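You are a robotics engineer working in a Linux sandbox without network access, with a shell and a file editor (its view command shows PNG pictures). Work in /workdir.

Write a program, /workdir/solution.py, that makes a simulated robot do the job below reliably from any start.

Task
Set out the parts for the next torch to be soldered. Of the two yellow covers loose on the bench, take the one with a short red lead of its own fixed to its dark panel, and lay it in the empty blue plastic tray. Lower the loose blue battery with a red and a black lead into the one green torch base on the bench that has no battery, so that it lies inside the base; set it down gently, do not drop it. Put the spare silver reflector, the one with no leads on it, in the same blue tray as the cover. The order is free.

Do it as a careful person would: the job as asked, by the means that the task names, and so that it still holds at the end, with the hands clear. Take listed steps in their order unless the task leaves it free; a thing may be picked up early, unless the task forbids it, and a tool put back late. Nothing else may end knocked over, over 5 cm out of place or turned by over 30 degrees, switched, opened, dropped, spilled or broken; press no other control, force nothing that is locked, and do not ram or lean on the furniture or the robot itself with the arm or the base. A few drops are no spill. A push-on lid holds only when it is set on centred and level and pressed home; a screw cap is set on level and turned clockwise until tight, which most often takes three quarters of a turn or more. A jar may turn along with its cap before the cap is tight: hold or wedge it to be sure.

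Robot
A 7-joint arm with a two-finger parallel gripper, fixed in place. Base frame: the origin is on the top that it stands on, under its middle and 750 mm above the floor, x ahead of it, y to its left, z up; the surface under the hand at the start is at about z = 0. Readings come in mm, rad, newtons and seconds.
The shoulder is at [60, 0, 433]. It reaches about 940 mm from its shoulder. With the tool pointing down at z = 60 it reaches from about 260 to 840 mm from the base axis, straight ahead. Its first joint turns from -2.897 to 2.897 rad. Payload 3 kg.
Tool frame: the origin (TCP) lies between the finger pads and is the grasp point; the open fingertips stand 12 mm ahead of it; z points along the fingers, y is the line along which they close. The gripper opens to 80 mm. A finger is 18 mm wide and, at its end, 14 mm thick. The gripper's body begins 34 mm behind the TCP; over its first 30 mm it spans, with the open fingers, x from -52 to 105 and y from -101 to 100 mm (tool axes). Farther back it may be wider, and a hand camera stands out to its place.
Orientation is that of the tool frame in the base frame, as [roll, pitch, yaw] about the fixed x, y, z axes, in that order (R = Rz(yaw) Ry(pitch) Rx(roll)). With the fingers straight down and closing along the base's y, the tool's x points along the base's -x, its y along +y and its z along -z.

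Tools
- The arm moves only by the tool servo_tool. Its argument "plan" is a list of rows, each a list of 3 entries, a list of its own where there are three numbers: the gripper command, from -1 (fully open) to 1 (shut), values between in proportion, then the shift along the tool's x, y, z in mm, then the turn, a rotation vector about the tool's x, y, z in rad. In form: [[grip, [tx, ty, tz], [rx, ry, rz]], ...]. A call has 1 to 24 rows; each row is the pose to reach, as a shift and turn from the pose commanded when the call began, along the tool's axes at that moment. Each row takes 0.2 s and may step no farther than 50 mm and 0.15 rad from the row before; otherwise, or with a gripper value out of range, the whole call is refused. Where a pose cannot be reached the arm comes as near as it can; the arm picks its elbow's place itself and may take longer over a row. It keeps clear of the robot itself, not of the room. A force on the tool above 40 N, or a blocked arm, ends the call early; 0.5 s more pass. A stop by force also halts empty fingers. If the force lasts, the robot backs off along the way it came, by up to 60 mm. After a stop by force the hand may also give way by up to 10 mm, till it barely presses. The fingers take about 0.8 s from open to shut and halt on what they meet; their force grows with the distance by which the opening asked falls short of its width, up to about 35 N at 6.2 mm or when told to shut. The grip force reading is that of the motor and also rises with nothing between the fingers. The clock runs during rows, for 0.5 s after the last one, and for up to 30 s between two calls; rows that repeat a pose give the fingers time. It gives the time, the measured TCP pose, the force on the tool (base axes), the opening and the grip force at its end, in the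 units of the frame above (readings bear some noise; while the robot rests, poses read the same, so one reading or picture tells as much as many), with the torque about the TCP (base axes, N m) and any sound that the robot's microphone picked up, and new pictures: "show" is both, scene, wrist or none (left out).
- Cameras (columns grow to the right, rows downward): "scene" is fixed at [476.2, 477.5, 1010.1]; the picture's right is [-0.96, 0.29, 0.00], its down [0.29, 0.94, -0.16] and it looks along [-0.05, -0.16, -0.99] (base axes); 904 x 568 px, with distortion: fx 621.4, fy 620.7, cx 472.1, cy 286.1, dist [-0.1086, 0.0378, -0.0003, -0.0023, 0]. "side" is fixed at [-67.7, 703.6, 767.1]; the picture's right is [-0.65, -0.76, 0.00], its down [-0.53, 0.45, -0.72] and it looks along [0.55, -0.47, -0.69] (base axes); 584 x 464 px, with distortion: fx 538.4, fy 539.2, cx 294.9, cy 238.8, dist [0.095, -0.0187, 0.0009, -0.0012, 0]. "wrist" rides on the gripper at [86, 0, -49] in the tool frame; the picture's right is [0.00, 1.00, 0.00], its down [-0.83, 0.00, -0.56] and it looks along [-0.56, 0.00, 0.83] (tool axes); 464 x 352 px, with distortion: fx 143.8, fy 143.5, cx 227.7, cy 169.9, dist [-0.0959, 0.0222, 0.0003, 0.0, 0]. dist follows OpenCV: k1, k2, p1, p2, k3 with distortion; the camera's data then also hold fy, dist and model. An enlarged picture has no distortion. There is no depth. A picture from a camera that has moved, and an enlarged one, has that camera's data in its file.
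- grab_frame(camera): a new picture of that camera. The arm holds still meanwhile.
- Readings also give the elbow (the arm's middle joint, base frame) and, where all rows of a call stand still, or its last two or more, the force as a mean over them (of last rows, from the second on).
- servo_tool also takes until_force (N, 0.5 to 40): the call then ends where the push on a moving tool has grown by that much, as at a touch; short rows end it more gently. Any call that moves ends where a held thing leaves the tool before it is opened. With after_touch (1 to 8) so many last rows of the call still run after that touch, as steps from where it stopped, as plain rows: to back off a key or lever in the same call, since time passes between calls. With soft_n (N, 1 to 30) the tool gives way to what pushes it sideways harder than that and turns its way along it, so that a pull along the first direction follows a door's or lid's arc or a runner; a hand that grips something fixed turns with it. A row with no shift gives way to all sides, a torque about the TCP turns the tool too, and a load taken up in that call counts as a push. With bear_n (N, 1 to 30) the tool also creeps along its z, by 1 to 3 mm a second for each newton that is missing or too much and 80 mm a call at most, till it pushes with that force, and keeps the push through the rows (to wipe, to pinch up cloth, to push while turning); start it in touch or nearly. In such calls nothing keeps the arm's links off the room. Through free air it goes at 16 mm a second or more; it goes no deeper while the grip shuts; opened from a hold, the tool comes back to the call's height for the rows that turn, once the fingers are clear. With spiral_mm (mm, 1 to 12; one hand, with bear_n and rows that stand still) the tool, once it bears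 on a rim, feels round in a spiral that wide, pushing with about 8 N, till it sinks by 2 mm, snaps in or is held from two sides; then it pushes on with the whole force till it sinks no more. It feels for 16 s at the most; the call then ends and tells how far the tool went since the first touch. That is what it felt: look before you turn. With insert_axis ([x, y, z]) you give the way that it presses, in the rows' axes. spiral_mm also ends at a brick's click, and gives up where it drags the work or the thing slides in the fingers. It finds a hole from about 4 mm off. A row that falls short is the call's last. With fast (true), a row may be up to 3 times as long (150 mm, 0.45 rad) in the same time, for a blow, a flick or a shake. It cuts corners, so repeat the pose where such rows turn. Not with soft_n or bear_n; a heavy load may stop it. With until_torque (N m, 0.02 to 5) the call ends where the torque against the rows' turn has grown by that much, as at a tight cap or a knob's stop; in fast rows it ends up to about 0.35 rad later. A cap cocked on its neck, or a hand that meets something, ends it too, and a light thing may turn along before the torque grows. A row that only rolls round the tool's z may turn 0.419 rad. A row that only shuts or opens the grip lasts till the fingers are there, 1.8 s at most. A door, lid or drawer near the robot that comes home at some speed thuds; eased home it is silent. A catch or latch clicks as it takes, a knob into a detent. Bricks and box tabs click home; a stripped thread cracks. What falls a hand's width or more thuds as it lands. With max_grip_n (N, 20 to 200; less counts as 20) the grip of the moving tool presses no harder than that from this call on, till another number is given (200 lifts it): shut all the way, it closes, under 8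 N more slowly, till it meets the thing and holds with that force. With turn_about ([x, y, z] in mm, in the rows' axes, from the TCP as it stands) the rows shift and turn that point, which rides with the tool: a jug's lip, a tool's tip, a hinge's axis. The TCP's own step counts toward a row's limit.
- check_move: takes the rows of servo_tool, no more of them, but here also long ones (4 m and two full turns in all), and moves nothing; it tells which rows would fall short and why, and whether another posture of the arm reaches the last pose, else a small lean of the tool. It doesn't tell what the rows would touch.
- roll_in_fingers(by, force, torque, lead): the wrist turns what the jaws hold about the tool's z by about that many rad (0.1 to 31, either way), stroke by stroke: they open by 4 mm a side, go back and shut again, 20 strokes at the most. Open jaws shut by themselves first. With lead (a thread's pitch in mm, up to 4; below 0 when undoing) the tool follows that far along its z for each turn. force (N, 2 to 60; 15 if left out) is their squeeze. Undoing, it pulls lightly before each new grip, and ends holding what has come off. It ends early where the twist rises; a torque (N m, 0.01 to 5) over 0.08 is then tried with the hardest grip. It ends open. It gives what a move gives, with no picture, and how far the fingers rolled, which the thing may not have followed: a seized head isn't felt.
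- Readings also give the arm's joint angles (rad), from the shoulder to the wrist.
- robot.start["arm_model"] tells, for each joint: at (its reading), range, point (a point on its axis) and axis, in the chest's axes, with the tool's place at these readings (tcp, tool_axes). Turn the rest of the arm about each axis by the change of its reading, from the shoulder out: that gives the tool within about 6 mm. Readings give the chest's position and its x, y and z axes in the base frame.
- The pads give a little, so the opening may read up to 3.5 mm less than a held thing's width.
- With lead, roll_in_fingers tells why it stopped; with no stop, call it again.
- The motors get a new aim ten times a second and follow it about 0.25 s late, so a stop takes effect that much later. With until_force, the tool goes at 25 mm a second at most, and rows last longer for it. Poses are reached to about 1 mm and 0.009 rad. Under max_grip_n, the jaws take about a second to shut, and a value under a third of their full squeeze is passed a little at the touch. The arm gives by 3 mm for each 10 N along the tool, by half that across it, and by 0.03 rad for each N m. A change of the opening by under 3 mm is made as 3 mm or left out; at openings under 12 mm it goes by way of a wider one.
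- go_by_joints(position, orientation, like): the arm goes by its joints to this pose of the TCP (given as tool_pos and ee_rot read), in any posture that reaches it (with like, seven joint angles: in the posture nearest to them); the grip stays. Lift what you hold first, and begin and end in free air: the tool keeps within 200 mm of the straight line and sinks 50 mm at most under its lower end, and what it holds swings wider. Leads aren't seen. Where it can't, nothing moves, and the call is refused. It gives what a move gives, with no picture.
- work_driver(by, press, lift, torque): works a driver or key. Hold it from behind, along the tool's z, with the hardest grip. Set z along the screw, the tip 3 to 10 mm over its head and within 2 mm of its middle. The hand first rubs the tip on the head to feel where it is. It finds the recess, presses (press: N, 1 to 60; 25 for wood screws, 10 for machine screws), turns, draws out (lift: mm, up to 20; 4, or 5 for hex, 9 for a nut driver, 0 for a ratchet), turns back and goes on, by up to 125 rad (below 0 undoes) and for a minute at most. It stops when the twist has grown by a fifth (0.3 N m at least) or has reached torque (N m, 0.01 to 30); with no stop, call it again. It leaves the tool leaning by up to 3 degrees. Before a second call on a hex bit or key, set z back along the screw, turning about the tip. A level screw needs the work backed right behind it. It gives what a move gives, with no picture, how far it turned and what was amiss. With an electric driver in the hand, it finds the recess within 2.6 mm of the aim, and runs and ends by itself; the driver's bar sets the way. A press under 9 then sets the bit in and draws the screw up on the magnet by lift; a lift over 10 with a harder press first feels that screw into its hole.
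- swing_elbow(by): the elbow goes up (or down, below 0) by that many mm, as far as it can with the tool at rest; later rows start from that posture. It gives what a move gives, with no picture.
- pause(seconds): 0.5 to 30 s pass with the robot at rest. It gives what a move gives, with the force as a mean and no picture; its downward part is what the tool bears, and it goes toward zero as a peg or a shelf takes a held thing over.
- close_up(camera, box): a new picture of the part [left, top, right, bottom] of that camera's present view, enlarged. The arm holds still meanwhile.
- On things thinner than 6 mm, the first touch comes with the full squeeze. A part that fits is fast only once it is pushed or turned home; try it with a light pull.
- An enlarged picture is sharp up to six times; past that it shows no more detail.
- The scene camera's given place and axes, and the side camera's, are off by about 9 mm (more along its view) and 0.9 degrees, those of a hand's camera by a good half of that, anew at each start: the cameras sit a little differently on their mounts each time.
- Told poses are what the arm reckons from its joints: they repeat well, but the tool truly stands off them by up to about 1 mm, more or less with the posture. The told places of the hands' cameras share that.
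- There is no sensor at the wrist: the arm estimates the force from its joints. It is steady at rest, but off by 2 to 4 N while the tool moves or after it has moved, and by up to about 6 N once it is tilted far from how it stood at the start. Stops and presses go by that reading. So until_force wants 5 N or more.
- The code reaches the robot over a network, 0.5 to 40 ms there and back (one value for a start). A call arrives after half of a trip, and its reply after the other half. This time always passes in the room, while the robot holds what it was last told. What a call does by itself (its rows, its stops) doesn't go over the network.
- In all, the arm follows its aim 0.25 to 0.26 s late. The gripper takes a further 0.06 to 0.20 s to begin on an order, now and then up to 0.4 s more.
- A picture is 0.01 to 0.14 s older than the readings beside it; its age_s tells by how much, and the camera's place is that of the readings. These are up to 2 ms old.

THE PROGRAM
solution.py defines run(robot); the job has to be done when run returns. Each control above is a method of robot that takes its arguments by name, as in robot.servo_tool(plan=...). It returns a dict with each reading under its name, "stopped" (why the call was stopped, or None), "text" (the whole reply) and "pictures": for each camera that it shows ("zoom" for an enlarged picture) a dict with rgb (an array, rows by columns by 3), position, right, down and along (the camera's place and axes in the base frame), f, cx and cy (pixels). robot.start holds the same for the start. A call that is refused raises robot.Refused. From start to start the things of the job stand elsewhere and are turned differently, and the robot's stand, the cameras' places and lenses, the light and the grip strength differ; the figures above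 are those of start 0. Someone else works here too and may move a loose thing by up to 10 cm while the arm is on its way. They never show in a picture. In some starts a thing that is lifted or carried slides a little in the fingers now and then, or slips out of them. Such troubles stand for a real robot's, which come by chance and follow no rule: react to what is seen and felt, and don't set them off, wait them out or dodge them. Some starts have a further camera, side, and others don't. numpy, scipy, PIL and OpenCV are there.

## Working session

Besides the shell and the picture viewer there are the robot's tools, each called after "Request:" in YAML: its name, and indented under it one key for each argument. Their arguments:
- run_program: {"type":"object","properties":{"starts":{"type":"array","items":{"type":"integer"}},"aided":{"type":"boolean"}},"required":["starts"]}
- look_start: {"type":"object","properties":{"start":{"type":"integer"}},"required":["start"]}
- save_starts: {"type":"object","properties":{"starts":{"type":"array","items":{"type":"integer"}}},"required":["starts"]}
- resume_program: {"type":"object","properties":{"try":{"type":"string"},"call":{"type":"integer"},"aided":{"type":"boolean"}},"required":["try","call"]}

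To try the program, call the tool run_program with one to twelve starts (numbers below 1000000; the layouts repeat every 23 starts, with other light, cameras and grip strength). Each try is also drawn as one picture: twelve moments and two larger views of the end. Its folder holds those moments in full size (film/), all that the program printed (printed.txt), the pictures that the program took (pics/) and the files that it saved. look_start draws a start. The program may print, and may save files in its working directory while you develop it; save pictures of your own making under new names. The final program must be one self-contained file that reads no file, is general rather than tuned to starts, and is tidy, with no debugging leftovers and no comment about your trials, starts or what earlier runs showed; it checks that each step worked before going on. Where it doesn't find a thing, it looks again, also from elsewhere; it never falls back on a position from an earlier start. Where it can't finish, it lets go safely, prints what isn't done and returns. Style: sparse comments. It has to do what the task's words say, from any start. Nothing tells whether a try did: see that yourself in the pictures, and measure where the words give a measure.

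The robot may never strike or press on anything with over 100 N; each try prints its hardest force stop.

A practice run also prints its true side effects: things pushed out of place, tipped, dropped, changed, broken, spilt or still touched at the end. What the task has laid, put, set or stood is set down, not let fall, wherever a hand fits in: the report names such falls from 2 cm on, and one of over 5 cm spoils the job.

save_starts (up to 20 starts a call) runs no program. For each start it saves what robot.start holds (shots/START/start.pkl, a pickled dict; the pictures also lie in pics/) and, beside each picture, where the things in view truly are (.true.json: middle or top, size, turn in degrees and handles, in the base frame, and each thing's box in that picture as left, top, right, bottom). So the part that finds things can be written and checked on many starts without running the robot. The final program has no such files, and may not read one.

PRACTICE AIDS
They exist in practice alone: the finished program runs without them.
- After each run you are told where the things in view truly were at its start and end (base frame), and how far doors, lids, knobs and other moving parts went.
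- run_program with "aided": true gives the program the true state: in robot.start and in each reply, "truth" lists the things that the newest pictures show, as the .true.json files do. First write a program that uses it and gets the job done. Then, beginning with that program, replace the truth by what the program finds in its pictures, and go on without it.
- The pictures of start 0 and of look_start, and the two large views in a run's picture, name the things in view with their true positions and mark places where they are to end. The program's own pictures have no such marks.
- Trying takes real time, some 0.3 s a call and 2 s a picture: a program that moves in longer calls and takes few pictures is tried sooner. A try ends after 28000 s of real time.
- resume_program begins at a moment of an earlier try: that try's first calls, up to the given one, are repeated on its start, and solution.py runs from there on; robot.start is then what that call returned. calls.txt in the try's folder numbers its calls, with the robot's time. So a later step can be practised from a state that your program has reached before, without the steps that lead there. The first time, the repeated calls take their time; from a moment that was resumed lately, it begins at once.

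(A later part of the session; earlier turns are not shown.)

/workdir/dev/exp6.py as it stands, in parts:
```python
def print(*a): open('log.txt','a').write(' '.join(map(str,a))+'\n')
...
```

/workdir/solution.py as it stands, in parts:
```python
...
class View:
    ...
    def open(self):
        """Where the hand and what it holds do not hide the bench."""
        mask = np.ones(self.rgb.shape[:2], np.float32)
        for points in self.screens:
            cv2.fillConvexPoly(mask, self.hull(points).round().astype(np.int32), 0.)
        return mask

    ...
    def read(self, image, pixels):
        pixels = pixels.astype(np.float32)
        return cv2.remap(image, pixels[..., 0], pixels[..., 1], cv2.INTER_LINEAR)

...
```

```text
truly, parts that move: reflector lead turns from 0 (shut) to 360 (open) degrees: 0 at the start, 0 to 0 on the way, -0 at the end; reflector lead turns from 0 (shut) to 360 (open) degrees: 0 at the start, 0 to 0 on the way, 0 at the end; reflector turns from 0 (shut) to 360 (open) degrees: -0 at the start, -0 to -0 on the way, -0 at the end; reflector turns from 0 (shut) to 360 (open) degrees: -0.1 at the start, -0.1 to -0.1 on the way, -0.1 at the end; reflector lead turns from 0 (shut) to 360 (open) degrees: 0 at the start, 0 to 0 on the way, 0 at the end; reflector turns from 0 (shut) to 360 (open) degrees: -0 at the start, -0 to -0 on the way, -0 at the end; reflector turns from 0 (shut) to 360 (open) degrees: 0 at the start, 0 to 0 on the way, 0 at the end; conveyor switch turns from -24 (shut) to 24 (open) degrees: -24 at the start, -24 to -24 on the way, -24 at the end
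All three parts are in place.

start 1011: the program ran to its end; ended at 172 s after 151 calls; force stops 0; side effects: none; picture: runs/038_start1011/film.png
truly, at the start (base frame, mm): cover with a red lead middle [654.0, 537.0, 10.0], turned -5.0 degrees; finished goods tray middle [223.0, 299.0, 15.0], turned -67.0 degrees; wired battery middle [731.0, 480.0, 9.0], turned 19.0 degrees; empty torch base middle [463.0, 397.0, 11.0], turned 171.0 degrees; spare reflector middle [420.0, 269.0, 14.0], turned -119.0 degrees; conveyor switch middle [6.0, 572.0, 69.0], turned to -24.0 degrees (shut -24.0, open 24.0); grey soldering station plug middle [-120.0, 483.0, 14.0], turned 0.0 degrees; grey station feeder switch middle [-256.0, 460.0, 150.0], turned to 24.0 degrees (shut -24.0, open 24.0); grey soldering station cord middle [-170.0, 493.0, 8.0]; grey station solder reel middle [-260.0, 541.0, 127.0], turned 0.0 degrees; reflector middle [287.0, 578.0, 17.0], turned to -0.1 degrees (shut 0.0, open 360.0); grey soldering station middle [-240.0, 462.0, 81.0], turned 90.0 degrees; grey station switch middle [-274.0, 387.0, 119.0], turned to -24.0 degrees (shut -24.0, open 24.0); reflector middle [323.0, 530.0, 17.0], turned to -0.0 degrees (shut 0.0, open 360.0); reflector middle [255.0, 681.0, 15.0], turned to 0.0 degrees (shut 0.0, open 360.0); reflector middle [77.0, 798.0, 8.0], turned to 0.4 degrees (shut 0.0, open 360.0)
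truly, at the end (base frame, mm): cover with a red lead middle [213.0, 315.0, 12.0], turned -158.0 degrees; finished goods tray middle [223.0, 299.0, 15.0], turned -67.0 degrees; wired battery middle [498.0, 395.0, 15.0], turned 172.0 degrees; empty torch base middle [465.0, 397.0, 11.0], turned 172.0 degrees; spare reflector middle [258.0, 274.0, 17.0], turned -66.0 degrees; red lead middle [219.0, 319.0, 13.0], turned to -0.5 degrees (shut 0.0, open 360.0); red lead middle [205.0, 317.0, 15.0], turned to -1.0 degrees (shut 0.0, open 360.0); red lead middle [193.0, 315.0, 16.0], turned to -1.9 degrees (shut 0.0, open 360.0); reflector middle [323.0, 530.0, 17.0], turned to -0.0 degrees (shut 0.0, open 360.0); reflector middle [287.0, 578.0, 17.0], turned to -0.1 degrees (shut 0.0, open 360.0); battery clip middle [499.0, 384.0, 14.0], slid to 0.8 (shut 0.0, open 2.0); green torch base middle [457.0, 541.0, 11.0], turned -156.0 degrees; green torch base middle [413.0, 590.0, 11.0], turned -160.0 degrees; conveyor switch middle [6.0, 572.0, 69.0], turned to -24.0 degrees (shut -24.0, open 24.0); reflector middle [349.0, 657.0, 15.0], turned to -0.0 degrees (shut 0.0, open 360.0); reflector middle [255.0, 681.0, 15.0], turned to 0.0 degrees (shut 0.0, open 360.0)
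truly, parts that move: conveyor switch turns from -24 (shut) to 24 (open) degrees: -24 at the start, -24 to -24 on the way, -24 at the end; grey station feeder switch turns from -24 (shut) to 24 (open) degrees: 24 at the start, 24 to 24 on the way, 24 at the end; reflector turns from 0 (shut) to 360 (open) degrees: -0.1 at the start, -0.1 to -0.1 on the way, -0.1 at the end; grey station switch turns from -24 (shut) to 24 (open) degrees: -24 at the start, -24 to -24 on the way, -24 at the end; reflector turns from 0 (shut) to 360 (open) degrees: -0 at the start, -0 to -0 on the way, -0 at the end; reflector turns from 0 (shut) to 360 (open) degrees: 0 at the start, 0 to 0 on the way, 0 at the end; reflector turns from 0 (shut) to 360 (open) degrees: 0.4 at the start, 0.4 to 0.4 on the way, 0.4 at the end; reflector turns from 0 (shut) to 360 (open) degrees: -0 at the start, -0 to -0 on the way, -0 at the end
All three parts are in place.

start 1012: the program ran to its end; ended at 169 s after 153 calls; force stops 0; side effects: none; picture: runs/038_start1012/film.png
truly, at the start (base frame, mm): cover with a red lead middle [654.0, 537.0, 10.0], turned -5.0 degrees; finished goods tray middle [306.0, 338.0, 15.0], turned -99.0 degrees; wired battery middle [731.0, 480.0, 9.0], turned 19.0 degrees; empty torch base middle [531.0, 257.0, 11.0], turned 128.0 degrees; spare reflector middle [480.0, 399.0, 14.0], turned -159.0 degrees; reflector middle [323.0, 530.0, 17.0], turned to -0.0 degrees (shut 0.0, open 360.0); reflector middle [287.0, 578.0, 17.0], turned to -0.1 degrees (shut 0.0, open 360.0); conveyor switch middle [6.0, 572.0, 69.0], turned to -24.0 degrees (shut -24.0, open 24.0); green torch base middle [457.0, 541.0, 11.0], turned -156.0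 degrees; green torch base middle [413.0, 590.0, 11.0], turned -160.0 degrees; reflector middle [349.0, 657.0, 15.0], turned to -0.0 degrees (shut 0.0, open 360.0); reflector middle [255.0, 681.0, 15.0], turned to 0.0 degrees (shut 0.0, open 360.0)
truly, at the end (base frame, mm): cover with a red lead middle [304.0, 320.0, 12.0], turned -9.0 degrees; finished goods tray middle [306.0, 338.0, 15.0], turned -99.0 degrees; wired battery middle [555.0, 232.0, 14.0], turned 128.0 degrees; empty torch base middle [533.0, 256.0, 11.0], turned 128.0 degrees; spare reflector middle [311.0, 373.0, 17.0], turned -154.0 degrees; reflector middle [323.0, 530.0, 17.0], turned to -0.0 degrees (shut 0.0, open 360.0); red lead middle [310.0, 314.0, 15.0], turned to -0.9 degrees (shut 0.0, open 360.0); red lead middle [297.0, 320.0, 13.0], turned to -0.5 degrees (shut 0.0, open 360.0); red lead middle [322.0, 310.0, 16.0], turned to -1.4 degrees (shut 0.0, open 360.0); reflector middle [287.0, 578.0, 17.0], turned to -0.1 degrees (shut 0.0, open 360.0); green torch base middle [457.0, 541.0, 11.0], turned -156.0 degrees; green torch base middle [413.0, 590.0, 11.0], turned -160.0 degrees; reflector middle [349.0, 657.0, 15.0], turned to -0.0 degrees (shut 0.0, open 360.0); led strip middle [533.0, 520.0, 1.0], turned -65.0 degrees; led strip middle [557.0, 518.0, 2.0], turned -134.0 degrees; torch button middle [506.0, 254.0, 16.0], slid to -0.0 (shut 0.0, open 2.0)
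truly, parts that move: reflector turns from 0 (shut) to 360 (open) degrees: -0 at the start, -0 to -0 on the way, -0 at the end; reflector turns from 0 (shut) to 360 (open) degrees: -0.1 at the start, -0.1 to -0.1 on the way, -0.1 at the end; conveyor switch turns from -24 (shut) to 24 (open) degrees: -24 at the start, -24 to -24 on the way, -24 at the end; reflector turns from 0 (shut) to 360 (open) degrees: -0 at the start, -0 to -0 on the way, -0 at the end; reflector turns from 0 (shut) to 360 (open) degrees: 0 at the start, 0 to 0 on the way, 0 at the end; reflector lug slides from 0 (shut) to 2 (open) mm: -0 at the start, -0 to -0 on the way, -0 at the end; reflector lead turns from 0 (shut) to 360 (open) degrees: 0 at the start, 0 to 0 on the way, 0 at the end; reflector lead turns from 0 (shut) to 360 (open) degrees: -0 at the start, -0 to -0 on the way, -0 at the end
All three parts are in place.
```

```bash
cd /workdir && cmp solution.py dev/final_v1.py && echo same && wc -l solution.py && python3 -c "import ast;ast.parse(open('solution.py').read());print('ok')" && ls runs | grep 038 && for d in runs/038_start10*; do echo "== $d"; tail -n 3 $d/printed.txt; done
```

```text
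same
1213 solution.py
ok
038_start1001
038_start1002
038_start1003
038_start1004
038_start1005
038_start1006
038_start1007
038_start1008
038_start1009
038_start1010
038_start1011
038_start1012
== runs/038_start1001
All three parts are in place.
== runs/038_start1002
All three parts are in place.
== runs/038_start1003
All three parts are in place.
== runs/038_start1004
All three parts are in place.
== runs/038_start1005
All three parts are in place.
== runs/038_start1006
All three parts are in place.
== runs/038_start1007
All three parts are in place.
== runs/038_start1008
All three parts are in place.
== runs/038_start1009
All three parts are in place.
== runs/038_start1010
All three parts are in place.
== runs/038_start1011
All three parts are in place.
== runs/038_start1012
All three parts are in place.
```

View /workdir/runs/038_start1008/film.png

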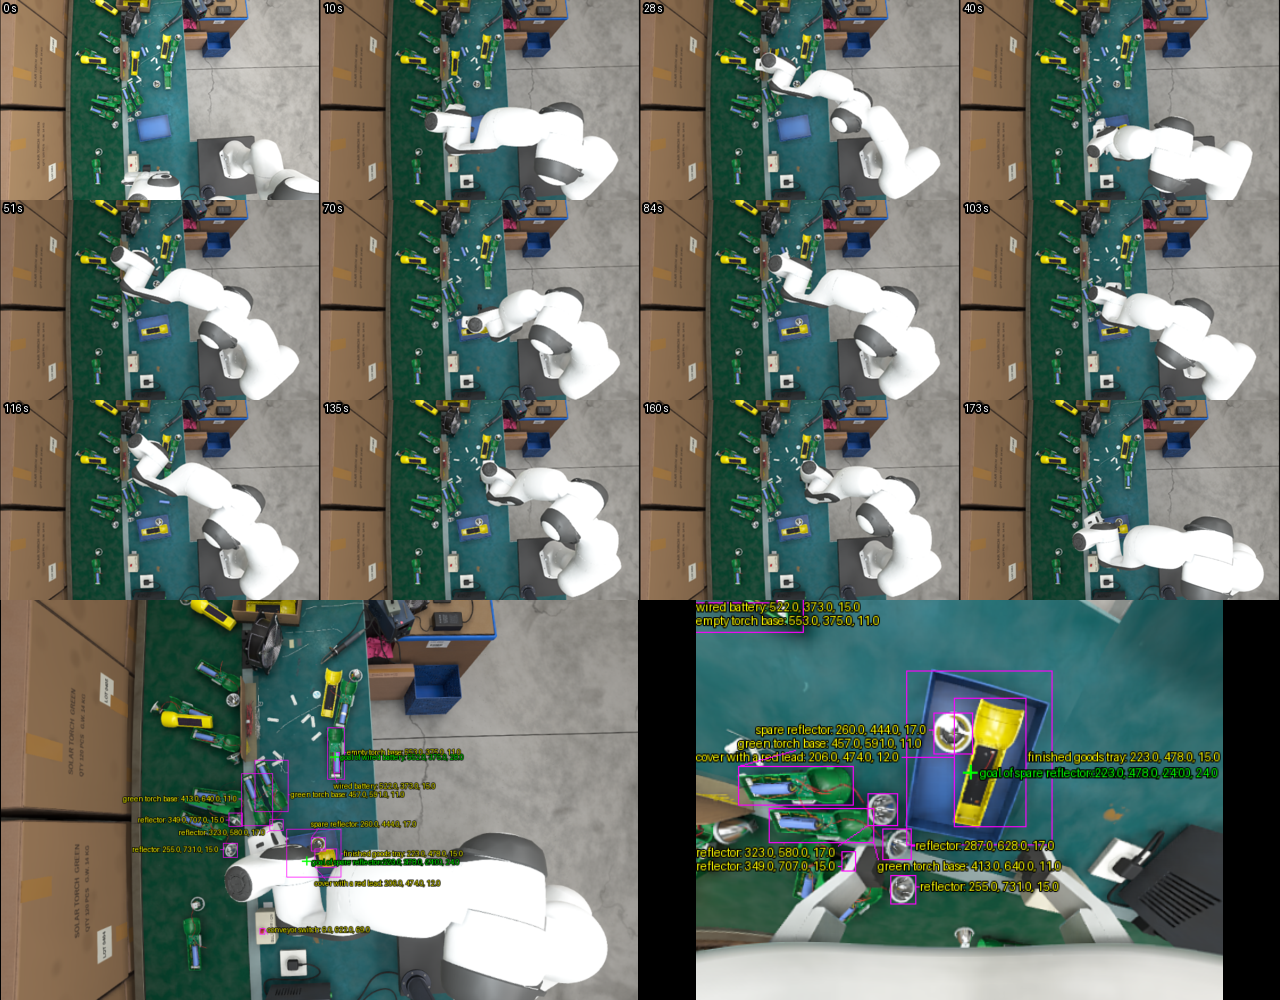

